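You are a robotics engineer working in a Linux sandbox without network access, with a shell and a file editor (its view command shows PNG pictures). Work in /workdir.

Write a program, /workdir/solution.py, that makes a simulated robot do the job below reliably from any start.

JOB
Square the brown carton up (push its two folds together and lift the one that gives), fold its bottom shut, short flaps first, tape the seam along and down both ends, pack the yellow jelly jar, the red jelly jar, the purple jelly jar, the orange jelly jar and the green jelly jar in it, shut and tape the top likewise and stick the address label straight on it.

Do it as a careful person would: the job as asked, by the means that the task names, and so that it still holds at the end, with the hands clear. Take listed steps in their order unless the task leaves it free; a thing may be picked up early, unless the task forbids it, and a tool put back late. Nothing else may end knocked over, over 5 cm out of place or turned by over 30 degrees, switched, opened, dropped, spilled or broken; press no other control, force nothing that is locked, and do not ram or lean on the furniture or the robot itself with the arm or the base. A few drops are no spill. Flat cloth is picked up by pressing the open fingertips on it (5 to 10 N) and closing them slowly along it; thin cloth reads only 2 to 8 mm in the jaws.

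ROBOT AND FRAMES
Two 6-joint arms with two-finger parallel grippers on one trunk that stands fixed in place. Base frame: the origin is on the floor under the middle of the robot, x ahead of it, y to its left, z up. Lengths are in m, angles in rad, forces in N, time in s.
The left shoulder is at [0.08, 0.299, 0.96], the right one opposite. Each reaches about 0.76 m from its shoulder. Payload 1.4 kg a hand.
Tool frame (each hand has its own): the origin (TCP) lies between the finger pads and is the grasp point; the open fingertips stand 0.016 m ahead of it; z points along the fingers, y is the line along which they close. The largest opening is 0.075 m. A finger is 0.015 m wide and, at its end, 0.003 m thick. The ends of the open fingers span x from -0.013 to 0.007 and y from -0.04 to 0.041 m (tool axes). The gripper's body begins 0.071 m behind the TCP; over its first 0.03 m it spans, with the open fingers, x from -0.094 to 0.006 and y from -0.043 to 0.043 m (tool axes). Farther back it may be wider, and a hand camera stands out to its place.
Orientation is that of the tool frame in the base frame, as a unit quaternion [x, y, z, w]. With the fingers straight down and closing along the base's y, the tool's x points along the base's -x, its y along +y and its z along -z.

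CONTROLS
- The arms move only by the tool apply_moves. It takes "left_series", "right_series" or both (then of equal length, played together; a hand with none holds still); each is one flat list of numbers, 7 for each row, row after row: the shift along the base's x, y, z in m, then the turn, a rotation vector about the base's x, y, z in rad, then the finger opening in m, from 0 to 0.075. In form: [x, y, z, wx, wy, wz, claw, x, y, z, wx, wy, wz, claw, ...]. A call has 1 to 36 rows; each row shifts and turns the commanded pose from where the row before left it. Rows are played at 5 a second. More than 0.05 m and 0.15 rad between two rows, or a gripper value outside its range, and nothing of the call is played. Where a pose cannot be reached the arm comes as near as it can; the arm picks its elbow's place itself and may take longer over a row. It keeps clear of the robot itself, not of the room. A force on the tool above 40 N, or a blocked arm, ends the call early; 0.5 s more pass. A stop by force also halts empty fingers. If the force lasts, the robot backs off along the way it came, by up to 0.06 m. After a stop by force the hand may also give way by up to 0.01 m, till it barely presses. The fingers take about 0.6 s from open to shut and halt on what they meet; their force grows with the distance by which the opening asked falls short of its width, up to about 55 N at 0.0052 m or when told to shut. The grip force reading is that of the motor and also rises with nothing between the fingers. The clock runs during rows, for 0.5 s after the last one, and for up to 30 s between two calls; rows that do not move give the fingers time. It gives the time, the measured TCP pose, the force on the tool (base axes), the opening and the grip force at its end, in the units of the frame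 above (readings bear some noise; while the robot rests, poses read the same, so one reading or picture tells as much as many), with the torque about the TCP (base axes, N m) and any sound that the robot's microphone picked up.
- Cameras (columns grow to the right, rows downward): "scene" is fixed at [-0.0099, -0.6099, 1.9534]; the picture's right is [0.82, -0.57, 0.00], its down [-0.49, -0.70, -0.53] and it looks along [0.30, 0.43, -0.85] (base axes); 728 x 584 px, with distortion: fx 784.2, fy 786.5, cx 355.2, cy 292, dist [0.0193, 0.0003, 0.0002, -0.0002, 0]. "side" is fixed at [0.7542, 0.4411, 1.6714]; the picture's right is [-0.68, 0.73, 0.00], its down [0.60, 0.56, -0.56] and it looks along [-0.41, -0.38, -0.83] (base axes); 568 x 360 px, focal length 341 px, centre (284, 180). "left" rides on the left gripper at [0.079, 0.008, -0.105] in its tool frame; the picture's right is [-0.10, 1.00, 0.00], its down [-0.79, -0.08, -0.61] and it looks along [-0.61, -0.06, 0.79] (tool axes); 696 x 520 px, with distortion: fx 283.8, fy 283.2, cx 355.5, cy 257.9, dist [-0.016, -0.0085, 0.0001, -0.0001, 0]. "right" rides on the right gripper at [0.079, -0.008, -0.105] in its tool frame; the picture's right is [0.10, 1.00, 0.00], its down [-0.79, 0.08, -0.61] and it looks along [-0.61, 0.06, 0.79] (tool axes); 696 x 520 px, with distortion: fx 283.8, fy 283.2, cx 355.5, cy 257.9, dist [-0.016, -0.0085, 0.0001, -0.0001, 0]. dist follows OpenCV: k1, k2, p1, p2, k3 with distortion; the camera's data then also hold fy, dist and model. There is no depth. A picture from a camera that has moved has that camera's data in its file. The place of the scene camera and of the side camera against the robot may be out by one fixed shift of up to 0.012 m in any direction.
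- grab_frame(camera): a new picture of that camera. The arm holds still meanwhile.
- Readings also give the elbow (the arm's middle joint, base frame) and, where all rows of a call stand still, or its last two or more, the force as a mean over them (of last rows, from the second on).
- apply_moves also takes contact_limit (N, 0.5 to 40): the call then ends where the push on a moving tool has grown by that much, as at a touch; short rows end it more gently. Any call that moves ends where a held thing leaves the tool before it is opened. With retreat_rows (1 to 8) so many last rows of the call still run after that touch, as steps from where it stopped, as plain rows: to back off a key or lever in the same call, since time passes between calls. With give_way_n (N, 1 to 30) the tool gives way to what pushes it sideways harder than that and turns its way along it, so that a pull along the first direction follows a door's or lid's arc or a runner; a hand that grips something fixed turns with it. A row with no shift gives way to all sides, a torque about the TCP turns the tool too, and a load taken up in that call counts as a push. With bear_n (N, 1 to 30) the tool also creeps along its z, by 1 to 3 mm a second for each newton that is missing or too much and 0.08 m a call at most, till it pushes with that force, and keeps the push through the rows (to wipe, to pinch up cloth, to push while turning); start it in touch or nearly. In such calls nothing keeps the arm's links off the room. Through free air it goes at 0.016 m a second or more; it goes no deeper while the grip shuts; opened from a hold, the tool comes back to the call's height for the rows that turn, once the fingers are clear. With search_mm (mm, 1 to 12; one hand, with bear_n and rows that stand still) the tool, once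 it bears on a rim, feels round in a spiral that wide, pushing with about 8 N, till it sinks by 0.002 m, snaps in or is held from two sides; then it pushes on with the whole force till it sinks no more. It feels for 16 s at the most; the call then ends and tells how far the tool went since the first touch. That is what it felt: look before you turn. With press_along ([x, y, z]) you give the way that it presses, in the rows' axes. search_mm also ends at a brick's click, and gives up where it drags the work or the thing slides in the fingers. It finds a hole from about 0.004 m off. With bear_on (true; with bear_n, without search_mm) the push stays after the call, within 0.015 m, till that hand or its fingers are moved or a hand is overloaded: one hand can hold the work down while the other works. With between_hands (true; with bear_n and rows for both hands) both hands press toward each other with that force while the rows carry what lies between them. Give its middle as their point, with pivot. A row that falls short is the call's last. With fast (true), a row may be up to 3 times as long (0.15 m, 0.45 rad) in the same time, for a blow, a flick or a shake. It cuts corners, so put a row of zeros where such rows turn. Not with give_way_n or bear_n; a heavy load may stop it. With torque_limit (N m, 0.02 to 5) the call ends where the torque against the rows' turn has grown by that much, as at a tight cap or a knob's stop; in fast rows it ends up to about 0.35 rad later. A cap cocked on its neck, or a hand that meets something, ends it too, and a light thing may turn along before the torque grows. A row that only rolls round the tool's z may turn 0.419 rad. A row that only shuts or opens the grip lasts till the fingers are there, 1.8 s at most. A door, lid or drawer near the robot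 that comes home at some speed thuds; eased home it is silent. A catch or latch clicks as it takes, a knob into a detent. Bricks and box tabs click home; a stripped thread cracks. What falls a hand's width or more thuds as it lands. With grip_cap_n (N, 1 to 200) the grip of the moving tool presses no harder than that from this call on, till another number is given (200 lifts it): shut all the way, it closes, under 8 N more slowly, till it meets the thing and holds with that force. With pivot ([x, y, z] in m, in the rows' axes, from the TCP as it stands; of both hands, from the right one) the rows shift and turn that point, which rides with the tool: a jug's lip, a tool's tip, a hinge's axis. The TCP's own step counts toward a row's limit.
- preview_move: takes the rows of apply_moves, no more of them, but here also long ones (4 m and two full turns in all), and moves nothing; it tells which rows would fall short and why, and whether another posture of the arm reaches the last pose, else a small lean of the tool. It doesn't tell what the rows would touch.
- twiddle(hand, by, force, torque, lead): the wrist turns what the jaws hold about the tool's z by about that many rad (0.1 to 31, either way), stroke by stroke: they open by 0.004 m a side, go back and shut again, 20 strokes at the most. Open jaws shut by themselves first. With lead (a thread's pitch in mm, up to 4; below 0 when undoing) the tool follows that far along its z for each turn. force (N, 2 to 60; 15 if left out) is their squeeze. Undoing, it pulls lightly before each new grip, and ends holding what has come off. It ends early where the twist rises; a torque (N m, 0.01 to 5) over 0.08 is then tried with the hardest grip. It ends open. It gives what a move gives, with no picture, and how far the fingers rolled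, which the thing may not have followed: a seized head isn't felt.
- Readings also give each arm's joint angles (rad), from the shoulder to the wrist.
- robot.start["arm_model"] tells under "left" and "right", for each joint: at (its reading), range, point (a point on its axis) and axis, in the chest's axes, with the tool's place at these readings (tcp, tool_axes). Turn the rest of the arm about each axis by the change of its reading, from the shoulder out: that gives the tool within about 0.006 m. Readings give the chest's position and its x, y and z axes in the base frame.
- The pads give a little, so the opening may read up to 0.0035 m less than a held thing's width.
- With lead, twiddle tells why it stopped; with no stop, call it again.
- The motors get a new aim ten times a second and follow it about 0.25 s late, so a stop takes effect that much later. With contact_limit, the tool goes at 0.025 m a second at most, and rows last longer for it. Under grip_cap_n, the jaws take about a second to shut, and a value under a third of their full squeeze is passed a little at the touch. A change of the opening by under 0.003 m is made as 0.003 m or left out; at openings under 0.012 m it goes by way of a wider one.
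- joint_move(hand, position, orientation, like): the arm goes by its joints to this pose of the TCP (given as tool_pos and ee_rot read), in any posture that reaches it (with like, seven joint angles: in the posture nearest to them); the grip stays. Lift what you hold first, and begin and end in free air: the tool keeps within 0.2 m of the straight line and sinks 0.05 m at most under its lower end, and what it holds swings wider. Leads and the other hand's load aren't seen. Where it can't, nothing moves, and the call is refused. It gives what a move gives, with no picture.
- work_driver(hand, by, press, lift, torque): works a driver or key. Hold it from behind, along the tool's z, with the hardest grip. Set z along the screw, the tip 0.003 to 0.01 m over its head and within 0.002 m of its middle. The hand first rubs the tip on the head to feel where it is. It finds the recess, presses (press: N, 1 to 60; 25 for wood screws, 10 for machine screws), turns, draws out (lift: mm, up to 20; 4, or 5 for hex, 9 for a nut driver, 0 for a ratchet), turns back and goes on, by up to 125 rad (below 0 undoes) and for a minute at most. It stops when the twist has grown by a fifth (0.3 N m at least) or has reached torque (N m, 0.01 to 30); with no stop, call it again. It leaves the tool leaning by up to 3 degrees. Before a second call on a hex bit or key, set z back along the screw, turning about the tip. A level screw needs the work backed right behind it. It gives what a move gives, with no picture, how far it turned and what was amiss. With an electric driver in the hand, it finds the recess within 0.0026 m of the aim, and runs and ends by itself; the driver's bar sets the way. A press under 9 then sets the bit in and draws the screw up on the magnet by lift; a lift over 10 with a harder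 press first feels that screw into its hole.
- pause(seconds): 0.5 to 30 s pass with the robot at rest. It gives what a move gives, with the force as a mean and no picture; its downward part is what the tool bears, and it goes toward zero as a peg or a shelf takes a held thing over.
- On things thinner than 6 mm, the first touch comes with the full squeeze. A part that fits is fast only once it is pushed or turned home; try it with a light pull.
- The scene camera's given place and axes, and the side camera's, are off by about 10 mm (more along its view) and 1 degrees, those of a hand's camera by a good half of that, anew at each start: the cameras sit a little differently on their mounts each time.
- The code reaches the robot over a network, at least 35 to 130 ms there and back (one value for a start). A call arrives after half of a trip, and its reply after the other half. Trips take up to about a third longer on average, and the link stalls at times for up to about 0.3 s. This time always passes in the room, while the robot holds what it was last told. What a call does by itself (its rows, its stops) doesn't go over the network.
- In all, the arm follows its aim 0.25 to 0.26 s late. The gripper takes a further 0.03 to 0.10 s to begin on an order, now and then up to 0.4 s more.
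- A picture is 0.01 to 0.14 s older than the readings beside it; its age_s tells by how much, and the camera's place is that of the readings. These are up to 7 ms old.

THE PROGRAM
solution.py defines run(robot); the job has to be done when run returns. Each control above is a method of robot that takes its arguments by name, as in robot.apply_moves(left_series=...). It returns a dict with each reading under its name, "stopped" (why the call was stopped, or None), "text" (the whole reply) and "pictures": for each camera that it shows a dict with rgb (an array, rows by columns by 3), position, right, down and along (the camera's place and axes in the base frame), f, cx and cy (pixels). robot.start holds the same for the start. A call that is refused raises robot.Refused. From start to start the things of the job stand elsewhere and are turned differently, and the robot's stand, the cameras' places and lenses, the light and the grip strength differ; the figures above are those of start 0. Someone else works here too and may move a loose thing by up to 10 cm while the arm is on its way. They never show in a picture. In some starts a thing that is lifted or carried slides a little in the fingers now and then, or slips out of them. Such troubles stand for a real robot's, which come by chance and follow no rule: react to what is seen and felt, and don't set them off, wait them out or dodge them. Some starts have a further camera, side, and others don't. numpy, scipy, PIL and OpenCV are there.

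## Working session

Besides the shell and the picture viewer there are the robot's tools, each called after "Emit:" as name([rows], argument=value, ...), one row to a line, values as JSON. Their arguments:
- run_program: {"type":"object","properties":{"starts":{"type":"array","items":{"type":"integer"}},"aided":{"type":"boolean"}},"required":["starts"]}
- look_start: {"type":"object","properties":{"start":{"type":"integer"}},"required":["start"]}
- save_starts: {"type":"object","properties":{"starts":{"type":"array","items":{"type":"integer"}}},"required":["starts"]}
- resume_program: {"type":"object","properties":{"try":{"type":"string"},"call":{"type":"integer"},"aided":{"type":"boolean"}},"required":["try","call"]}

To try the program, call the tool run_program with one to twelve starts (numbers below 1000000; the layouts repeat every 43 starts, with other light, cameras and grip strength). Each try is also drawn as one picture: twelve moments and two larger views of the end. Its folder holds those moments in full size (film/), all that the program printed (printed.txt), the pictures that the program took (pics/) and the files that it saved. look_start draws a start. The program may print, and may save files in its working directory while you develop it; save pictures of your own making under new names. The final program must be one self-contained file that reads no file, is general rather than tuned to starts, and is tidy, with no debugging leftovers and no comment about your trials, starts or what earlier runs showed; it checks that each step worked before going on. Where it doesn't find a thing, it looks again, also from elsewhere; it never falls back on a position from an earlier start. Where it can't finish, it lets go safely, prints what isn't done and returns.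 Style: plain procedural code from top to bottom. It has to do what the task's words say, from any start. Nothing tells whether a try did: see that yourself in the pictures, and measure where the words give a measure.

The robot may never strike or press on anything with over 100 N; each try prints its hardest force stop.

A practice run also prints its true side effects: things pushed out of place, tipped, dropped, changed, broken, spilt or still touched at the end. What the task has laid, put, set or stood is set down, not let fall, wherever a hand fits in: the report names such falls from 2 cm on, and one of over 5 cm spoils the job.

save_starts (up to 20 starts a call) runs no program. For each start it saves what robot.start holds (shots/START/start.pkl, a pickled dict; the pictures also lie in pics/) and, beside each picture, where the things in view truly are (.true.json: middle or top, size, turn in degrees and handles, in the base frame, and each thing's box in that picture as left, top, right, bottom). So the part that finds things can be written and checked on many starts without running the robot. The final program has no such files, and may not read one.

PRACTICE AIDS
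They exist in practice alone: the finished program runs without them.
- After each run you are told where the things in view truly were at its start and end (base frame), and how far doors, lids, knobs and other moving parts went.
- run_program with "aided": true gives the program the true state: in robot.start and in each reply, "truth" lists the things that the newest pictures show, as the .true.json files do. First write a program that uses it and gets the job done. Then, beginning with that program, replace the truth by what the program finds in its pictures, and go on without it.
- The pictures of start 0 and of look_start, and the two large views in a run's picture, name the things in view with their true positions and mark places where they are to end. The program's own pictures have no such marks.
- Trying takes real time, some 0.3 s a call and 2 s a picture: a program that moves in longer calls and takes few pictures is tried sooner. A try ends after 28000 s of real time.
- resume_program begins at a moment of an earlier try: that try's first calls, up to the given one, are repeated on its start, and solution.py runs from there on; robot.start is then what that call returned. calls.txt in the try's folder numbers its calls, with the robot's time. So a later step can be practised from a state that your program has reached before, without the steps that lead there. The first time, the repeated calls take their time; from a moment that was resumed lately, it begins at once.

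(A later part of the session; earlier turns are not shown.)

Emit:
run_program(starts=[200,201,202,203,204,205,206,207], aided=true)

```text
start 200: the program ran to its end; ended at 286 s after 164 calls; force stops 0; side effects: none; picture: runs/136_start200/film.png
truly, at the start (base frame, m): brown carton middle [0.495, -0.015, 0.742], turned -90.0 degrees; jelly jar middle [0.677, 0.011, 0.772], turned 97.0 degrees; brown carton inside top [0.45, -0.015, 0.818], turned -90.0 degrees; jelly jar middle [0.425, 0.348, 0.772], turned -2.0 degrees; jelly jar middle [0.51, 0.275, 0.772], turned 42.0 degrees; jelly jar middle [0.583, -0.571, 0.772], turned -176.0 degrees; jelly jar middle [0.451, -0.539, 0.772], turned -126.0 degrees; address label middle [0.59, 0.205, 0.815], turned -90.0 degrees; red tape gun middle [0.539, -0.403, 0.769], turned 5.0 degrees; gift tag box middle [0.62, 0.435, 0.755], turned -82.0 degrees; brown carton back bottom flap middle [0.406, -0.165, 0.751], turned to 0.0 degrees (shut 90.0, open 0.0); brown carton right wall middle [0.495, -0.2, 0.744], turned to 2.0 degrees (shut 90.0, open 0.0)
truly, at the end (base frame, m): jelly jar middle [0.677, 0.011, 0.772], turned 97.0 degrees; brown carton inside top [0.45, -0.015, 0.818], turned -90.0 degrees; jelly jar middle [0.447, 0.363, 0.773], turned 50.0 degrees; jelly jar middle [0.51, 0.275, 0.772], turned 42.0 degrees; jelly jar middle [0.583, -0.571, 0.772], turned -176.0 degrees; jelly jar middle [0.451, -0.539, 0.772], turned -126.0 degrees; address label middle [0.59, 0.205, 0.815], turned -90.0 degrees; brown carton right bottom flap middle [0.41, -0.2, 0.744], turned to -0.0 degrees (shut 90.0, open 0.0); brown carton back bottom flap middle [0.406, -0.165, 0.751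], turned to 0.0 degrees (shut 90.0, open 0.0); brown carton right wall middle [0.495, -0.2, 0.744], turned to 2.0 degrees (shut 90.0, open 0.0); brown carton back wall middle [0.495, -0.165, 0.751], turned to 178.0 degrees (shut 90.0, open 0.0); red tape gun middle [0.539, -0.403, 0.769], turned 5.0 degrees; brown carton front bottom flap middle [0.406, -0.015, 0.742], turned to 0.0 degrees (shut 90.0, open 0.0); brown carton right top flap middle [0.58, -0.2, 0.744], turned to -0.0 degrees (shut 90.0, open 0.0); brown carton left bottom flap middle [0.41, 0.02, 0.748], turned to 0.0 degrees (shut 90.0, open 0.0); brown carton back top flap middle [0.584, -0.165, 0.751], turned to 0.0 degrees (shut 90.0, open 0.0)
truly, parts that move: brown carton back bottom flap turns from 90 (shut) to 0 (open) degrees: 0 at the start, 0 to 0 on the way, 0 at the end; brown carton right wall turns from 90 (shut) to 0 (open) degrees: 2 at the start, 2 to 2 on the way, 2 at the end; brown carton back wall turns from 90 (shut) to 0 (open) degrees: 178 at the start, 178 to 178 on the way, 178 at the end; brown carton right top flap turns from 90 (shut) to 0 (open) degrees: -0 at the start, -0 to -0 on the way, -0 at the end; brown carton right bottom flap turns from 90 (shut) to 0 (open) degrees: -0 at the start, -0 to -0 on the way, -0 at the end; brown carton back top flap turns from 90 (shut) to 0 (open) degrees: 0 at the start, 0 to 0 on the way, 0 at the end; brown carton left bottom flap turns from 90 (shut) to 0 (open) degrees: 0 at the start, 0 to 0 on the way, 0 at the end; brown carton front bottom flap turns from 90 (shut) to 0 (open) degrees: 0 at the start, 0 to 0 on the way, 0 at the end

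start 201: the program ran to its end; ended at 252 s after 155 calls; force stops 0; side effects: none; picture: runs/136_start201/film.png
truly, at the start (base frame, m): brown carton middle [0.531, -0.134, 0.742], turned -101.0 degrees; jelly jar middle [0.426, 0.252, 0.772], turned -111.0 degrees; brown carton inside top [0.487, -0.125, 0.818], turned -101.0 degrees; jelly jar middle [0.39, 0.053, 0.772], turned -41.0 degrees; jelly jar middle [0.397, 0.387, 0.772], turned 24.0 degrees; jelly jar middle [0.411, -0.617, 0.772], turned -58.0 degrees; jelly jar middle [0.526, -0.633, 0.772], turned -31.0 degrees; address label middle [0.562, 0.119, 0.815], turned -66.0 degrees; brown carton left bottom flap middle [0.454, -0.083, 0.748], turned to 0.0 degrees (shut 90.0, open 0.0); brown carton front bottom flap middle [0.443, -0.117, 0.742], turned to 0.0 degrees (shut 90.0, open 0.0); label feeder middle [0.586, 0.129, 0.777], turned -66.0 degrees; brown carton left wall middle [0.537, -0.099, 0.748], turned to 2.0 degrees (shut 90.0, open 0.0); brown carton right bottom flap middle [0.412, -0.299, 0.744], turned to -0.0 degrees (shut 90.0, open 0.0); brown carton back bottom flap middle [0.415, -0.264, 0.751], turned to 0.0 degrees (shut 90.0, open 0.0); brown carton right wall middle [0.496, -0.315, 0.744], turned to 2.0 degrees (shut 90.0, open 0.0); brown carton left top flap middle [0.621, -0.115, 0.748], turned to 0.0 degrees (shut 90.0, open 0.0)
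truly, at the end (base frame, m): brown carton middle [0.531, -0.134, 0.742], turned -101.0 degrees; jelly jar middle [0.462, 0.315, 0.772], turned 142.0 degrees; brown carton inside top [0.487, -0.125, 0.818], turned -101.0 degrees; jelly jar middle [0.39, 0.053, 0.772], turned -41.0 degrees; jelly jar middle [0.397, 0.387, 0.772], turned 24.0 degrees; jelly jar middle [0.411, -0.617, 0.772], turned -58.0 degrees; jelly jar middle [0.526, -0.633, 0.772], turned -31.0 degrees; address label middle [0.562, 0.119, 0.815], turned -66.0 degrees; brown carton back bottom flap middle [0.415, -0.264, 0.751], turned to 0.0 degrees (shut 90.0, open 0.0); brown carton right bottom flap middle [0.412, -0.299, 0.744], turned to -0.0 degrees (shut 90.0, open 0.0); brown carton back wall middle [0.502, -0.281, 0.751], turned to 178.0 degrees (shut 90.0, open 0.0); brown carton right wall middle [0.496, -0.315, 0.744], turned to 2.0 degrees (shut 90.0, open 0.0); brown carton front bottom flap middle [0.443, -0.117, 0.742], turned to 0.0 degrees (shut 90.0, open 0.0); brown carton left bottom flap middle [0.454, -0.083, 0.748], turned to 0.0 degrees (shut 90.0, open 0.0); brown carton back top flap middle [0.59, -0.298, 0.751], turned to 0.0 degrees (shut 90.0, open 0.0); brown carton left wall middle [0.537, -0.099, 0.748], turned to 2.0 degrees (shut 90.0, open 0.0)
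truly, parts that move: brown carton left bottom flap turns from 90 (shut) to 0 (open) degrees: 0 at the start, 0 to 0 on the way, 0 at the end; brown carton front bottom flap turns from 90 (shut) to 0 (open) degrees: 0 at the start, 0 to 0 on the way, 0 at the end; brown carton left wall turns from 90 (shut) to 0 (open) degrees: 2 at the start, 2 to 2 on the way, 2 at the end; brown carton right bottom flap turns from 90 (shut) to 0 (open) degrees: -0 at the start, -0 to -0 on the way, -0 at the end; brown carton back bottom flap turns from 90 (shut) to 0 (open) degrees: 0 at the start, 0 to 0 on the way, 0 at the end; brown carton right wall turns from 90 (shut) to 0 (open) degrees: 2 at the start, 2 to 2 on the way, 2 at the end; brown carton left top flap turns from 90 (shut) to 0 (open) degrees: 0 at the start, 0 to 0 on the way, 0 at the end; brown carton back wall turns from 90 (shut) to 0 (open) degrees: 178 at the start, 178 to 178 on the way, 178 at the end

start 202: the program ran to its end; ended at 426 s after 298 calls; force stops 0; side effects: none; picture: runs/136_start202/film.png
truly, at the start (base frame, m): jelly jar middle [0.513, 0.559, 0.772], turned -98.0 degrees; brown carton inside top [0.44, 0.193, 0.818], turned -96.0 degrees; jelly jar middle [0.383, 0.359, 0.772], turned -68.0 degrees; jelly jar middle [0.508, 0.445, 0.772], turned -71.0 degrees; jelly jar middle [0.433, -0.356, 0.772], turned -9.0 degrees; jelly jar middle [0.514, -0.422, 0.772], turned -127.0 degrees; address label middle [0.638, 0.385, 0.815], turned -103.0 degrees; brown carton left bottom flap middle [0.403, 0.232, 0.748], turned to 0.0 degrees (shut 90.0, open 0.0); brown carton front bottom flap middle [0.396, 0.197, 0.742], turned to 0.0 degrees (shut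 90.0, open 0.0); brown carton left wall middle [0.488, 0.223, 0.748], turned to 2.0 degrees (shut 90.0, open 0.0); brown carton back bottom flap middle [0.381, 0.048, 0.751], turned to 0.0 degrees (shut 90.0, open 0.0); red tape gun middle [0.544, -0.23, 0.769], turned 5.0 degrees; brown carton right bottom flap middle [0.382, 0.013, 0.744], turned to -0.0 degrees (shut 90.0, open 0.0); brown carton left top flap middle [0.572, 0.215, 0.748], turned to 0.0 degrees (shut 90.0, open 0.0); brown carton back wall middle [0.469, 0.039, 0.751], turned to 178.0 degrees (shut 90.0, open 0.0); brown carton front top flap middle [0.573, 0.18, 0.742], turned to 0.0 degrees (shut 90.0, open 0.0)
truly, at the end (base frame, m): brown carton middle [0.484, 0.188, 0.742], turned -96.0 degrees; jelly jar middle [0.513, 0.559, 0.772], turned -98.0 degrees; brown carton inside top [0.44, 0.193, 0.818], turned -96.0 degrees; jelly jar middle [0.383, 0.359, 0.772], turned -68.0 degrees; jelly jar middle [0.508, 0.445, 0.772], turned -71.0 degrees; jelly jar middle [0.419, -0.414, 0.773], turned 6.0 degrees; jelly jar middle [0.514, -0.422, 0.772], turned -127.0 degrees; address label middle [0.638, 0.385, 0.815], turned -103.0 degrees; brown carton left bottom flap middle [0.403, 0.232, 0.748], turned to 0.0 degrees (shut 90.0, open 0.0); brown carton front bottom flap middle [0.396, 0.197, 0.742], turned to 0.0 degrees (shut 90.0, open 0.0); brown carton left wall middle [0.488, 0.223, 0.748], turned to 2.0 degrees (shut 90.0, open 0.0); brown carton back bottom flap middle [0.381, 0.048, 0.751], turned to 0.0 degrees (shut 90.0, open 0.0); red tape gun middle [0.544, -0.23, 0.769], turned 5.0 degrees; brown carton right bottom flap middle [0.382, 0.013, 0.744], turned to -0.0 degrees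 (shut 90.0, open 0.0); brown carton left top flap middle [0.572, 0.215, 0.748], turned to 0.0 degrees (shut 90.0, open 0.0); brown carton back wall middle [0.469, 0.039, 0.751], turned to 178.0 degrees (shut 90.0, open 0.0)
truly, parts that move: brown carton left bottom flap turns from 90 (shut) to 0 (open) degrees: 0 at the start, 0 to 0 on the way, 0 at the end; brown carton front bottom flap turns from 90 (shut) to 0 (open) degrees: 0 at the start, 0 to 0 on the way, 0 at the end; brown carton left wall turns from 90 (shut) to 0 (open) degrees: 2 at the start, 2 to 2 on the way, 2 at the end; brown carton back bottom flap turns from 90 (shut) to 0 (open) degrees: 0 at the start, 0 to 0 on the way, 0 at the end; brown carton right bottom flap turns from 90 (shut) to 0 (open) degrees: -0 at the start, -0 to -0 on the way, -0 at the end; brown carton left top flap turns from 90 (shut) to 0 (open) degrees: 0 at the start, 0 to 0 on the way, 0 at the end; brown carton back wall turns from 90 (shut) to 0 (open) degrees: 178 at the start, 178 to 178 on the way, 178 at the end; brown carton front top flap turns from 90 (shut) to 0 (open) degrees: 0 at the start, 0 to 0 on the way, 0 at the end

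start 203: the program ran to its end; ended at 204 s after 130 calls; force stops 0; side effects: none; picture: runs/136_start203/film.png
truly, at the start (base frame, m): brown carton middle [0.475, 0.134, 0.742], turned -62.0 degrees; jelly jar middle [0.388, 0.313, 0.772], turned -133.0 degrees; brown carton inside top [0.436, 0.113, 0.818], turned -62.0 degrees; jelly jar middle [0.505, 0.564, 0.772], turned -158.0 degrees; jelly jar middle [0.455, 0.438, 0.772], turned 78.0 degrees; jelly jar middle [0.414, -0.473, 0.772], turned -64.0 degrees; jelly jar middle [0.571, -0.388, 0.772], turned 41.0 degrees; address label middle [0.609, 0.344, 0.815], turned -70.0 degrees; brown carton back bottom flap middle [0.468, -0.04, 0.751], turned to 0.0 degrees (shut 90.0, open 0.0); brown carton front bottom flap middle [0.397, 0.092, 0.742], turned to 0.0 degrees (shut 90.0, open 0.0); brown carton left bottom flap middle [0.384, 0.125, 0.748], turned to 0.0 degrees (shut 90.0, open 0.0); brown carton right bottom flap middle [0.488, -0.069, 0.744], turned to -0.0 degrees (shut 90.0, open 0.0); brown carton back wall middle [0.546, 0.002, 0.751], turned to 178.0 degrees (shut 90.0, open 0.0); brown carton left wall middle [0.459, 0.165, 0.748], turned to 2.0 degrees (shut 90.0, open 0.0); red tape gun middle [0.52, -0.228, 0.769], turned 3.0 degrees; brown carton back top flap middle [0.625, 0.044, 0.751], turned to 0.0 degrees (shut 90.0, open 0.0)
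truly, at the end (base frame, m): brown carton middle [0.475, 0.134, 0.742], turned -62.0 degrees; jelly jar middle [0.417, 0.343, 0.773], turned -123.0 degrees; brown carton inside top [0.436, 0.113, 0.818], turned -62.0 degrees; jelly jar middle [0.505, 0.564, 0.772], turned -158.0 degrees; jelly jar middle [0.455, 0.438, 0.772], turned 78.0 degrees; jelly jar middle [0.414, -0.473, 0.772], turned -64.0 degrees; jelly jar middle [0.571, -0.388, 0.772], turned 41.0 degrees; address label middle [0.609, 0.344, 0.815], turned -70.0 degrees; brown carton left bottom flap middle [0.384, 0.125, 0.748], turned to 0.0 degrees (shut 90.0, open 0.0); brown carton left wall middle [0.459, 0.165, 0.748], turned to 2.0 degrees (shut 90.0, open 0.0); brown carton front bottom flap middle [0.397, 0.092, 0.742], turned to 0.0 degrees (shut 90.0, open 0.0); red tape gun middle [0.52, -0.228, 0.769], turned 3.0 degrees; brown carton left top flap middle [0.534, 0.206, 0.748], turned to 0.0 degrees (shut 90.0, open 0.0); brown carton front top flap middle [0.554, 0.176, 0.742], turned to 0.0 degrees (shut 90.0, open 0.0); brown carton right bottom flap middle [0.488, -0.069, 0.744], turned to -0.0 degrees (shut 90.0, open 0.0); brown carton back bottom flap middle [0.468, -0.04, 0.751], turned to 0.0 degrees (shut 90.0, open 0.0)
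truly, parts that move: brown carton back bottom flap turns from 90 (shut) to 0 (open) degrees: 0 at the start, 0 to 0 on the way, 0 at the end; brown carton front bottom flap turns from 90 (shut) to 0 (open) degrees: 0 at the start, 0 to 0 on the way, 0 at the end; brown carton left bottom flap turns from 90 (shut) to 0 (open) degrees: 0 at the start, 0 to 0 on the way, 0 at the end; brown carton right bottom flap turns from 90 (shut) to 0 (open) degrees: -0 at the start, -0 to -0 on the way, -0 at the end; brown carton back wall turns from 90 (shut) to 0 (open) degrees: 178 at the start, 178 to 178 on the way, 178 at the end; brown carton left wall turns from 90 (shut) to 0 (open) degrees: 2 at the start, 2 to 2 on the way, 2 at the end; brown carton back top flap turns from 90 (shut) to 0 (open) degrees: 0 at the start, 0 to 0 on the way, 0 at the end; brown carton left top flap turns from 90 (shut) to 0 (open) degrees: 0 at the start, 0 to 0 on the way, 0 at the end

start 204: the program ran to its end; ended at 848 s after 594 calls; force stops 0; side effects: pc jar on the floor; pc jar was dropped, not set down; jelly jar was let fall 72 cm into its place; picture: runs/136_start204/film.png
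truly, at the start (base frame, m): brown carton middle [0.432, 0.056, 0.742], turned -68.0 degrees; jelly jar middle [0.43, 0.285, 0.772], turned -72.0 degrees; brown carton inside top [0.39, 0.039, 0.818], turned -68.0 degrees; jelly jar middle [0.404, 0.444, 0.772], turned 50.0 degrees; jelly jar middle [0.412, 0.53, 0.772], turned -27.0 degrees; jelly jar middle [0.482, -0.46, 0.772], turned 65.0 degrees; jelly jar middle [0.401, -0.42, 0.772], turned -105.0 degrees; address label middle [0.584, 0.335, 0.815], turned -98.0 degrees; brown carton left wall middle [0.419, 0.089, 0.748], turned to 2.0 degrees (shut 90.0, open 0.0); brown carton left bottom flap middle [0.34, 0.057, 0.748], turned to 0.0 degrees (shut 90.0, open 0.0); brown carton left top flap middle [0.497, 0.12, 0.748], turned to 0.0 degrees (shut 90.0, open 0.0); brown carton front bottom flap middle [0.349, 0.023, 0.742], turned to 0.0 degrees (shut 90.0, open 0.0); brown carton front top flap middle [0.514, 0.089, 0.742], turned to 0.0 degrees (shut 90.0, open 0.0); label feeder middle [0.61, 0.331, 0.777], turned -98.0 degrees; brown carton right bottom flap middle [0.422, -0.147, 0.744], turned to -0.0 degrees (shut 90.0, open 0.0); brown carton back bottom flap middle [0.405, -0.116, 0.751], turned to 0.0 degrees (shut 90.0, open 0.0)
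truly, at the end (base frame, m): 
truly, parts that move: brown carton left wall turns from 90 (shut) to 0 (open) degrees: 2 at the start, 2 to 2 on the way, 2 at the end; brown carton left bottom flap turns from 90 (shut) to 0 (open) degrees: 0 at the start, 0 to 0 on the way, 0 at the end; brown carton left top flap turns from 90 (shut) to 0 (open) degrees: 0 at the start, 0 to 0 on the way, 0 at the end; brown carton front bottom flap turns from 90 (shut) to 0 (open) degrees: 0 at the start, 0 to 0 on the way, 0 at the end; brown carton front top flap turns from 90 (shut) to 0 (open) degrees: 0 at the start, 0 to 0 on the way, 0 at the end; brown carton right bottom flap turns from 90 (shut) to 0 (open) degrees: -0 at the start, -0 to -0 on the way, -0 at the end; brown carton back bottom flap turns from 90 (shut) to 0 (open) degrees: 0 at the start, 0 to 0 on the way, 0 at the end; brown carton right wall turns from 90 (shut) to 0 (open) degrees: 2 at the start, 2 to 2 on the way, 2 at the end
<lambda>: the fallen yellow jar does not keep its place
<lambda>: the orange jar is not to be seen
<lambda>: the orange jar is not to be seen
<lambda>: the orange jar is not to be seen
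<lambda>: the orange jar is not to be seen
<lambda>: the orange jar is not to be seen
<lambda>: the orange jar is not to be seen
<lambda>: the orange jar is not to be seen

start 205: the program ran to its end; ended at 249 s after 155 calls; force stops 0; side effects: none; picture: runs/136_start205/film.png
truly, at the start (base frame, m): brown carton middle [0.495, 0.035, 0.742], turned -90.0 degrees; jelly jar middle [0.475, 0.199, 0.772], turned -62.0 degrees; brown carton inside top [0.45, 0.035, 0.818], turned -90.0 degrees; jelly jar middle [0.49, 0.288, 0.772], turned 64.0 degrees; jelly jar middle [0.432, 0.436, 0.772], turned 33.0 degrees; jelly jar middle [0.415, -0.455, 0.772], turned -102.0 degrees; jelly jar middle [0.446, -0.557, 0.772], turned -29.0 degrees; address label middle [0.59, 0.255, 0.815], turned -90.0 degrees; red tape gun middle [0.539, -0.353, 0.769], turned 5.0 degrees; brown carton right bottom flap middle [0.41, -0.15, 0.744], turned to -0.0 degrees (shut 90.0, open 0.0); gift tag box middle [0.62, 0.485, 0.755], turned -82.0 degrees; brown carton back bottom flap middle [0.406, -0.115, 0.751], turned to 0.0 degrees (shut 90.0, open 0.0)
truly, at the end (base frame, m): jelly jar middle [0.399, 0.336, 0.773], turned -13.0 degrees; brown carton inside top [0.45, 0.035, 0.818], turned -90.0 degrees; jelly jar middle [0.49, 0.288, 0.772], turned 64.0 degrees; jelly jar middle [0.484, 0.397, 0.773], turned 30.0 degrees; jelly jar middle [0.415, -0.455, 0.772], turned -102.0 degrees; jelly jar middle [0.446, -0.557, 0.772], turned -29.0 degrees; address label middle [0.59, 0.255, 0.815], turned -90.0 degrees; brown carton right bottom flap middle [0.41, -0.15, 0.744], turned to -0.0 degrees (shut 90.0, open 0.0); brown carton back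 bottom flap middle [0.406, -0.115, 0.751], turned to 0.0 degrees (shut 90.0, open 0.0); brown carton left bottom flap middle [0.41, 0.07, 0.748], turned to 0.0 degrees (shut 90.0, open 0.0); brown carton right wall middle [0.495, -0.15, 0.744], turned to 2.0 degrees (shut 90.0, open 0.0); brown carton back wall middle [0.495, -0.115, 0.751], turned to 178.0 degrees (shut 90.0, open 0.0); red tape gun middle [0.539, -0.353, 0.769], turned 5.0 degrees; brown carton front bottom flap middle [0.406, 0.035, 0.742], turned to 0.0 degrees (shut 90.0, open 0.0); brown carton left wall middle [0.495, 0.07, 0.748], turned to 2.0 degrees (shut 90.0, open 0.0); label feeder middle [0.616, 0.255, 0.777], turned -90.0 degrees
truly, parts that move: brown carton right bottom flap turns from 90 (shut) to 0 (open) degrees: -0 at the start, -0 to -0 on the way, -0 at the end; brown carton back bottom flap turns from 90 (shut) to 0 (open) degrees: 0 at the start, 0 to 0 on the way, 0 at the end; brown carton right wall turns from 90 (shut) to 0 (open) degrees: 2 at the start, 2 to 2 on the way, 2 at the end; brown carton back wall turns from 90 (shut) to 0 (open) degrees: 178 at the start, 178 to 178 on the way, 178 at the end; brown carton right top flap turns from 90 (shut) to 0 (open) degrees: -0 at the start, -0 to -0 on the way, -0 at the end; brown carton left bottom flap turns from 90 (shut) to 0 (open) degrees: 0 at the start, 0 to 0 on the way, 0 at the end; brown carton front bottom flap turns from 90 (shut) to 0 (open) degrees: 0 at the start, 0 to 0 on the way, 0 at the end; brown carton left wall turns from 90 (shut) to 0 (open) degrees: 2 at the start, 2 to 2 on the way, 2 at the end

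start 206: the program ran to its end; ended at 254 s after 164 calls; force stops 0; side effects: none; picture: runs/136_start206/film.png
truly, at the start (base frame, m): brown carton middle [0.4, 0.048, 0.743], turned -109.0 degrees; jelly jar middle [0.625, 0.21, 0.772], turned -7.0 degrees; brown carton inside top [0.357, 0.062, 0.82], turned -109.0 degrees; jelly jar middle [0.356, 0.357, 0.772], turned 75.0 degrees; jelly jar middle [0.371, 0.535, 0.772], turned 155.0 degrees; jelly jar middle [0.406, -0.455, 0.772], turned -54.0 degrees; jelly jar middle [0.4, -0.371, 0.772], turned -110.0 degrees; address label middle [0.58, 0.36, 0.815], turned -96.0 degrees; red tape gun middle [0.485, -0.212, 0.769], turned 11.0 degrees; brown carton right top flap middle [0.421, -0.155, 0.745], turned to 0.3 degrees (shut 90.0, open 0.0); brown carton right wall middle [0.341, -0.127, 0.744], turned to 2.0 degrees (shut 90.0, open 0.0); parcel twine middle [0.61, -0.44, 0.778], turned -90.0 degrees; brown carton right bottom flap middle [0.26, -0.1, 0.744], turned to -0.0 degrees (shut 90.0, open 0.0); brown carton back top flap middle [0.436, -0.123, 0.751], turned to 0.2 degrees (shut 90.0, open 0.0); brown carton back wall middle [0.352, -0.094, 0.751], turned to 178.0 degrees (shut 90.0, open 0.0); gift tag box middle [0.57, 0.585, 0.755], turned -82.0 degrees
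truly, at the end (base frame, m): brown carton middle [0.4, 0.048, 0.743], turned -109.0 degrees; jelly jar middle [0.625, 0.21, 0.772], turned -7.0 degrees; brown carton inside top [0.357, 0.062, 0.82], turned -109.0 degrees; jelly jar middle [0.453, 0.313, 0.773], turned 0.0 degrees; jelly jar middle [0.371, 0.535, 0.772], turned 155.0 degrees; jelly jar middle [0.406, -0.455, 0.772], turned -54.0 degrees; jelly jar middle [0.4, -0.371, 0.772], turned -110.0 degrees; address label middle [0.58, 0.36, 0.815], turned -96.0 degrees; brown carton right wall middle [0.341, -0.127, 0.744], turned to 2.0 degrees (shut 90.0, open 0.0); brown carton left bottom flap middle [0.331, 0.108, 0.75], turned to 0.0 degrees (shut 90.0, open 0.0); brown carton right bottom flap middle [0.26, -0.1, 0.744], turned to -0.0 degrees (shut 90.0, open 0.0); brown carton right top flap middle [0.421, -0.155, 0.745], turned to 0.3 degrees (shut 90.0, open 0.0); brown carton back wall middle [0.352, -0.094, 0.751], turned to 178.0 degrees (shut 90.0, open 0.0); brown carton back bottom flap middle [0.268, -0.066, 0.75], turned to 0.0 degrees (shut 90.0, open 0.0); brown carton back top flap middle [0.436, -0.123, 0.751], turned to 0.2 degrees (shut 90.0, open 0.0); red tape gun middle [0.485, -0.212, 0.769], turned 11.0 degrees
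truly, parts that move: brown carton right top flap turns from 90 (shut) to 0 (open) degrees: 0.3 at the start, 0.3 to 0.3 on the way, 0.3 at the end; brown carton right wall turns from 90 (shut) to 0 (open) degrees: 2 at the start, 2 to 2 on the way, 2 at the end; brown carton right bottom flap turns from 90 (shut) to 0 (open) degrees: -0 at the start, -0 to -0 on the way, -0 at the end; brown carton back top flap turns from 90 (shut) to 0 (open) degrees: 0.2 at the start, 0.2 to 0.2 on the way, 0.2 at the end; brown carton back wall turns from 90 (shut) to 0 (open) degrees: 178 at the start, 178 to 178 on the way, 178 at the end; brown carton left bottom flap turns from 90 (shut) to 0 (open) degrees: 0 at the start, 0 to 0 on the way, 0 at the end; brown carton left wall turns from 90 (shut) to 0 (open) degrees: 2 at the start, 2 to 2 on the way, 2 at the end; brown carton front bottom flap turns from 90 (shut) to 0 (open) degrees: 0 at the start, 0 to 0 on the way, 0 at the end

start 207: the program ran to its end; ended at 167 s after 107 calls; force stops 0; side effects: none; picture: runs/136_start207/film.png
truly, at the start (base frame, m): brown carton middle [0.439, -0.116, 0.742], turned -90.0 degrees; jelly jar middle [0.68, 0.044, 0.772], turned 154.0 degrees; brown carton inside top [0.394, -0.116, 0.818], turned -90.0 degrees; jelly jar middle [0.456, 0.096, 0.772], turned -66.0 degrees; jelly jar middle [0.407, 0.291, 0.772], turned 63.0 degrees; jelly jar middle [0.486, -0.624, 0.772], turned -18.0 degrees; jelly jar middle [0.564, -0.642, 0.772], turned 17.0 degrees; address label middle [0.608, 0.156, 0.815], turned -92.0 degrees; brown carton right bottom flap middle [0.353, -0.3, 0.744], turned to -0.0 degrees (shut 90.0, open 0.0); brown carton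 back bottom flap middle [0.349, -0.265, 0.751], turned to 0.0 degrees (shut 90.0, open 0.0); gift tag box middle [0.62, 0.385, 0.755], turned -82.0 degrees; brown carton right wall middle [0.438, -0.301, 0.744], turned to 2.0 degrees (shut 90.0, open 0.0); brown carton back wall middle [0.438, -0.266, 0.751], turned to 178.0 degrees (shut 90.0, open 0.0); red tape gun middle [0.54, -0.474, 0.769], turned 4.0 degrees
truly, at the end (base frame, m): brown carton middle [0.439, -0.116, 0.742], turned -90.0 degrees; jelly jar middle [0.68, 0.044, 0.772], turned 154.0 degrees; brown carton inside top [0.394, -0.116, 0.818], turned -90.0 degrees; jelly jar middle [0.498, 0.392, 0.765], turned 22.0 degrees; jelly jar middle [0.407, 0.291, 0.772], turned 63.0 degrees; jelly jar middle [0.486, -0.624, 0.772], turned -18.0 degrees; jelly jar middle [0.564, -0.642, 0.772], turned 17.0 degrees; address label middle [0.608, 0.156, 0.815], turned -92.0 degrees; brown carton back bottom flap middle [0.349, -0.265, 0.751], turned to 0.0 degrees (shut 90.0, open 0.0); brown carton back wall middle [0.438, -0.266, 0.751], turned to 178.0 degrees (shut 90.0, open 0.0); brown carton front bottom flap middle [0.35, -0.115, 0.742], turned to 0.0 degrees (shut 90.0, open 0.0); brown carton left bottom flap middle [0.354, -0.08, 0.748], turned to 0.0 degrees (shut 90.0, open 0.0); brown carton back top flap middle [0.527, -0.266, 0.751], turned to 0.0 degrees (shut 90.0, open 0.0); brown carton left wall middle [0.439, -0.081, 0.748], turned to 2.0 degrees (shut 90.0, open 0.0); brown carton front top flap middle [0.527, -0.116, 0.742], turned to 0.0 degrees (shut 90.0, open 0.0); brown carton left top flap middle [0.524, -0.081, 0.748], turned to 0.0 degrees (shut 90.0, open 0.0)
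truly, parts that move: brown carton right bottom flap turns from 90 (shut) to 0 (open) degrees: -0 at the start, -0 to -0 on the way, -0 at the end; brown carton back bottom flap turns from 90 (shut) to 0 (open) degrees: 0 at the start, 0 to 0 on the way, 0 at the end; brown carton right wall turns from 90 (shut) to 0 (open) degrees: 2 at the start, 2 to 2 on the way, 2 at the end; brown carton back wall turns from 90 (shut) to 0 (open) degrees: 178 at the start, 178 to 178 on the way, 178 at the end; brown carton back top flap turns from 90 (shut) to 0 (open) degrees: 0 at the start, 0 to 0 on the way, 0 at the end; brown carton front bottom flap turns from 90 (shut) to 0 (open) degrees: 0 at the start, 0 to 0 on the way, 0 at the end; brown carton left bottom flap turns from 90 (shut) to 0 (open) degrees: 0 at the start, 0 to 0 on the way, 0 at the end; brown carton left wall turns from 90 (shut) to 0 (open) degrees: 2 at the start, 2 to 2 on the way, 2 at the end
```

```bash
cd /workdir; for d in runs/136_*; do echo "== $d"; grep -v "^#\|survey\|t2m\|^/" $d/log.txt | cut -c1-170 | head -60; done
```

```text
== runs/136_start200
44: red 0.62 0.42
44: thing red [0 -2 2]
49: red 0.58 0.35
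49: close red [ 2.5 2.7 -1. ]
50: reach [0.1 1.5 0.3]
58: down [ 1. -0. -5.2] [-3.5 -2. 3.6] [-3 -1 2]
65: fallen red 0.78 0.67
65: thing fallen red [0 -1 34]
73: down [-0.9 -0.5 -1.3] [-0.1 -0.1 1.2] [-2 2 33]
76: LAID red [0.436 0.359 0.762] -150
116: red 0.34 0.38
116: fallen red 0.77 0.7
116: right left (180, 0) 1 [0.445 0.35 0.737] 0.6551837986426577
120: fallen red 0.61 0.35
120: thing fallen red [-2 0 34]
128: down [-0.1 0.2 -1.8] [1.6 0.3 1.1] [-1 -1 33]
135: fallen red 0.67 0.61
135: thing fallen red [-3 0 34]
140: fallen red 0.57 0.6
140: thing fallen red [0 -2 34]
145: fallen red 0.68 0.62
145: thing fallen red [1 0 34]
153: down [-0.6 1.6 -3.2] [-1.4 0.4 0.7] [2 -3 32]
158: STOOD red 0 [-1. -1. 32.]
158: KNOCK FAILED no place
end 164 286
== runs/136_start201
44: yellow 0.65 0.35
44: thing yellow [0 1 1]
48: yellow 0.54 0.35
48: close yellow [-0.1 1. -0.9]
49: reach [-1.2 0.6 1.8]
57: down [ 0.1 0. -1.6] [-1.3 0. -0.8] [1 1 0]
64: fallen yellow 0.68 0.35
64: thing fallen yellow [-1 -1 32]
74: down [-0.8 -0.2 -2. ] [-3.6 -0.7 -0.3] [-3 1 31]
77: LAID yellow [0.521 0.306 0.757] -120
117: yellow 0.25 0.24
117: fallen yellow 0.82 0.58
117: right left (0, -30) 1 [0.47 0.31 0.732] 0.6551837986426347
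121: fallen yellow 0.55 0.35
121: thing fallen yellow [-3 1 32]
126: fallen yellow 0.53 0.38
126: thing fallen yellow [1 -5 32]
135: down [-1.6 2. -6.8] [-3.9 -0.4 10.7] [-1 2 31]
140: STOOD yellow 180 [ 5. -6. 32.]
144: orange 0.73 0.64
144: thing orange [-1 -4 1]
149: orange 0.48 0.43
149: close orange [238.7 258.1 -0.5]
149: KNOCK FAILED the orange jar is no longer between the fingers
end 155 252
== runs/136_start202
44: yellow 0.36 0.34
84: yellow 0.99 0.86
88: yellow 0.35 0.34
128: yellow 1.06 0.95
132: yellow 0.29 0.35
172: yellow 1.02 0.89
176: yellow 0.35 0.3
216: yellow 1.06 0.94
216: KNOCK FAILED the yellow jar does not keep its place
226: orange 0.75 0.38
226: thing orange [0 2 1]
230: orange 0.6 0.35
230: close orange [ 0.932 -0.033 0.738]
231: reach [1.4 0.4 0.6]
238: down [ 0. 0.2 -2.4] [-0.9 0.2 1.4] [0 -1 2]
241: LAID orange [ 0.406 -0.418 0.762] 110
281: orange 0.44 0.39
281: fallen orange 0.82 0.79
281: right right (0, -30) 0.8445740800292811 [ 0.395 -0.41 0.737] 0.6551837986426577
285: fallen orange 0.88 0.72
285: thing fallen orange [3 0 33]
293: down [-3.3 1.5 -5. ] [-0.7 0. 2.7] [2 1 32]
298: STOOD orange 0 [ 5. -3. 33.]
end 298 425
== runs/136_start203
44: yellow 0.91 0.69
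44: thing yellow [1 1 2]
48: yellow 0.68 0.35
48: close yellow [ 1.2 -0.5 0.2]
49: reach [0.3 0.9 1.2]
56: down [ 0.6 0.3 -2. ] [-1.1 0.1 2.2] [0 0 -1]
59: LAID yellow [0.393 0.35 0.761] -80
99: yellow 0.38 0.4
99: fallen yellow 0.77 0.72
99: right left (0, -30) 0.5522363743683777 [0.395 0.34 0.736] 0.6551837986426577
103: fallen yellow 0.72 0.65
103: thing fallen yellow [0 2 33]
111: down [-4.2 -1.4 -7.8] [-0.2 1.4 3. ] [4 0 31]
116: STOOD yellow 0 [ 4. 1. 33.]
120: orange 0.62 0.51
120: thing orange [4 3 2]
124: orange 0.65 0.49
124: close orange [-21.1 59. -0.7]
124: KNOCK FAILED the orange jar is no longer between the fingers
end 130 204
== runs/136_start204
44: yellow 0.55 0.37
44: thing yellow [1 -4 2]
48: yellow 0.56 0.43
48: close yellow [ 0.8 3. -0.2]
49: reach [ 0.6 -1.9 1.5]
56: down [-0.5 -0.6 -1.8] [-1.2 1. 0.8] [1 2 -3]
63: fallen yellow 0.61 0.35
63: thing fallen yellow [0 1 32]
71: down [ 0.8 1.3 -1.8] [ 0.4 -0.1 0.4] [1 3 32]
74: LAID yellow [0.399 0.342 0.756] 120
114: yellow 0.27 0.24
114: fallen yellow 0.76 0.54
114: right left (180, -30) 1 [0.42 0.328 0.731] 0.6482713184909443
118: fallen yellow 0.54 0.35
118: thing fallen yellow [3 1 32]
126: down [-1. -0.8 -3.4] [-0.8 -2. 3.4] [0 -2 32]
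133: fallen yellow 0.54 0.35
133: thing fallen yellow [-1 3 32]
138: fallen yellow 0.63 0.35
138: thing fallen yellow [0 0 32]
143: fallen yellow 0.58 0.39
143: thing fallen yellow [-1 3 32]
148: fallen yellow 0.65 0.35
148: thing fallen yellow [0 0 32]
148: TROUBLE <lambda>: the fallen yellow jar does not keep its place approach:86 < move_fallen_jar:134 < right_jar:168 < find_lost_jar:181 < <lambda>:23 < persist:63
158: see 0.69 (0.414,-0.017) t2 y-66 s2 [0 0 0 0] | err[1 1 2] y-0.2 s-0 t0 rw2
198: yellow 0.27 0.32
198: fallen yellow 0.75 0.57
198: right left (0, -30) 1 [0.42 0.328 0.731] 0.6551837986426462
202: fallen yellow 0.59 0.4
202: thing fallen yellow [-1 4 32]
207: fallen yellow 0.64 0.35
207: thing fallen yellow [0 0 32]
212: fallen yellow 0.51 0.35
212: thing fallen yellow [0 -1 32]
220: down [-5.6 0.3 -8.4] [-2.3 -1.1 3.3] [4 0 32]
225: STOOD yellow 0 [ 7. 0. 33.]
229: orange 0.88 0.71
229: thing orange [1 -1 2]
234: orange 0.63 0.35
234: close orange [-0.286 -0.24 -0.714]
235: reach [0.3 2. 1.6]
245: down [-2.2 1.9 -8.1] [ 1.3 -0.9 -1.5] [-3 -2 -1]
248: LAID orange [ 0.458 -0.542 0.756] 50
288: orange 0.3 0.3
288: fallen orange 0.26 0.38
288: TROUBLE <lambda>: the orange jar is not to be seen find_lost_jar:182 < <lambda>:23 < persist:63
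298: see 0.69 (0.414,-0.017) t2 y-66 s2 [0 0 0 0] |
338: orange 0.28 0.28
338: fallen orange 0.33 0.41
338: TROUBLE <lambda>: the orange jar is not to be seen find_lost_jar:182 < <lambda>:23 < persist:63
348: see 0.71 (0.415,-0.016) t2 y-66 s2 [0 0 0 0] |
388: orange 0.27 0.29
388: fallen orange 0.32 0.39
388: TROUBLE <lambda>: the orange jar is not to be seen find_lost_jar:182 < <lambda>:23 < persist:63
398: see 0.71 (0.413,-0.017) t2 y-66 s2 [0 0 0 0] |
438: orange 0.28 0.29
438: fallen orange 0.32 0.4
438: TROUBLE <lambda>: the orange jar is not to be seen find_lost_jar:182 < <lambda>:23 < persist:63
448: see 0.71 (0.416,-0.016) t2 y-65 s2 [0 0 0 0] |
== runs/136_start205
44: yellow 0.68 0.49
44: thing yellow [0 1 1]
49: yellow 0.55 0.33
49: close yellow [ 2.3 -0.5 -0.9]
50: reach [ 0.95 -0.555 -0.717]
57: down [-0.2 -1. -7.7] [-1.4 0.2 3.1] [-4 0 -2]
64: fallen yellow 0.76 0.53
64: thing fallen yellow [-4 -3 32]
72: down [ 1. 0.9 -2. ] [-1.1 -0.2 0.3] [-3 -1 32]
75: LAID yellow [0.421 0.353 0.755] 130
115: yellow 0.38 0.35
115: fallen yellow 0.66 0.55
115: right left (180, 0) 0.5086672658478337 [0.395 0.338 0.73 ] 0.6551837986426577
119: fallen yellow 0.65 0.49
119: thing fallen yellow [-1 0 32]
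128: down [-2.4 -0.4 -2.4] [2.2 1. 0.2] [1 0 32]
135: fallen yellow 0.68 0.53
135: thing fallen yellow [3 -1 32]
144: down [-3.6 -1.2 -7.9] [ 0.5 -0.6 4.2] [3 1 28]
149: STOOD yellow 0 [ 3. -2. 34.]
149: KNOCK FAILED no place
end 155 249
== runs/136_start206
44: red 0.94 0.6
44: thing red [0 1 2]
49: red 0.84 0.61
49: close red [ 0.867 0.001 -0.428]
50: reach [ 0.231 0.96 -0.854]
56: down [ 1.7 -1.3 -1. ] [-1. 0.5 0.2] [0 -1 0]
62: fallen red 0.66 0.35
62: thing fallen red [-1 1 33]
71: down [-3.5 0.5 -1.7] [0. 0. 1.6] [0 -2 33]
74: LAID red [0.447 0.226 0.761] -130
114: red 0.38 0.35
114: fallen red 0.88 0.82
114: right left (0, 0) 0.7133208357907891 [0.445 0.314 0.736] 0.6551837986426577
118: fallen red 0.75 0.7
118: thing fallen red [-1 -1 34]
128: down [-2.6 -0.7 -2.2] [-2.5 -1. 0. ] [0 0 34]
134: fallen red 0.65 0.62
134: thing fallen red [1 0 34]
144: down [-2.1 1. -2.2] [-2.3 -0.2 0.4] [1 0 34]
149: STOOD red 0 [ 6. -2. 32.]
153: orange 0.83 0.72
153: thing orange [-1 2 2]
158: orange 0.74 0.48
158: close orange [ -18.8 -208.2 -0.8]
158: KNOCK FAILED the orange jar is no longer between the fingers
end 164 254
== runs/136_start207
44: red 0.86 0.58
44: thing red [0 0 2]
48: red 0.83 0.63
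48: close red [ 0.5 1.2 -0.6]
49: reach [1.4 0. 0.9]
57: down [ 0.5 -1.1 -5.3] [-3.1 -1. 1.4] [-3 -2 1]
60: LAID red [0.499 0.387 0.76 ] 110
100: red 0.47 0.41
101: STOOD red 90 [28. 2. 24.]
101: KNOCK FAILED no place
end 107 167
```

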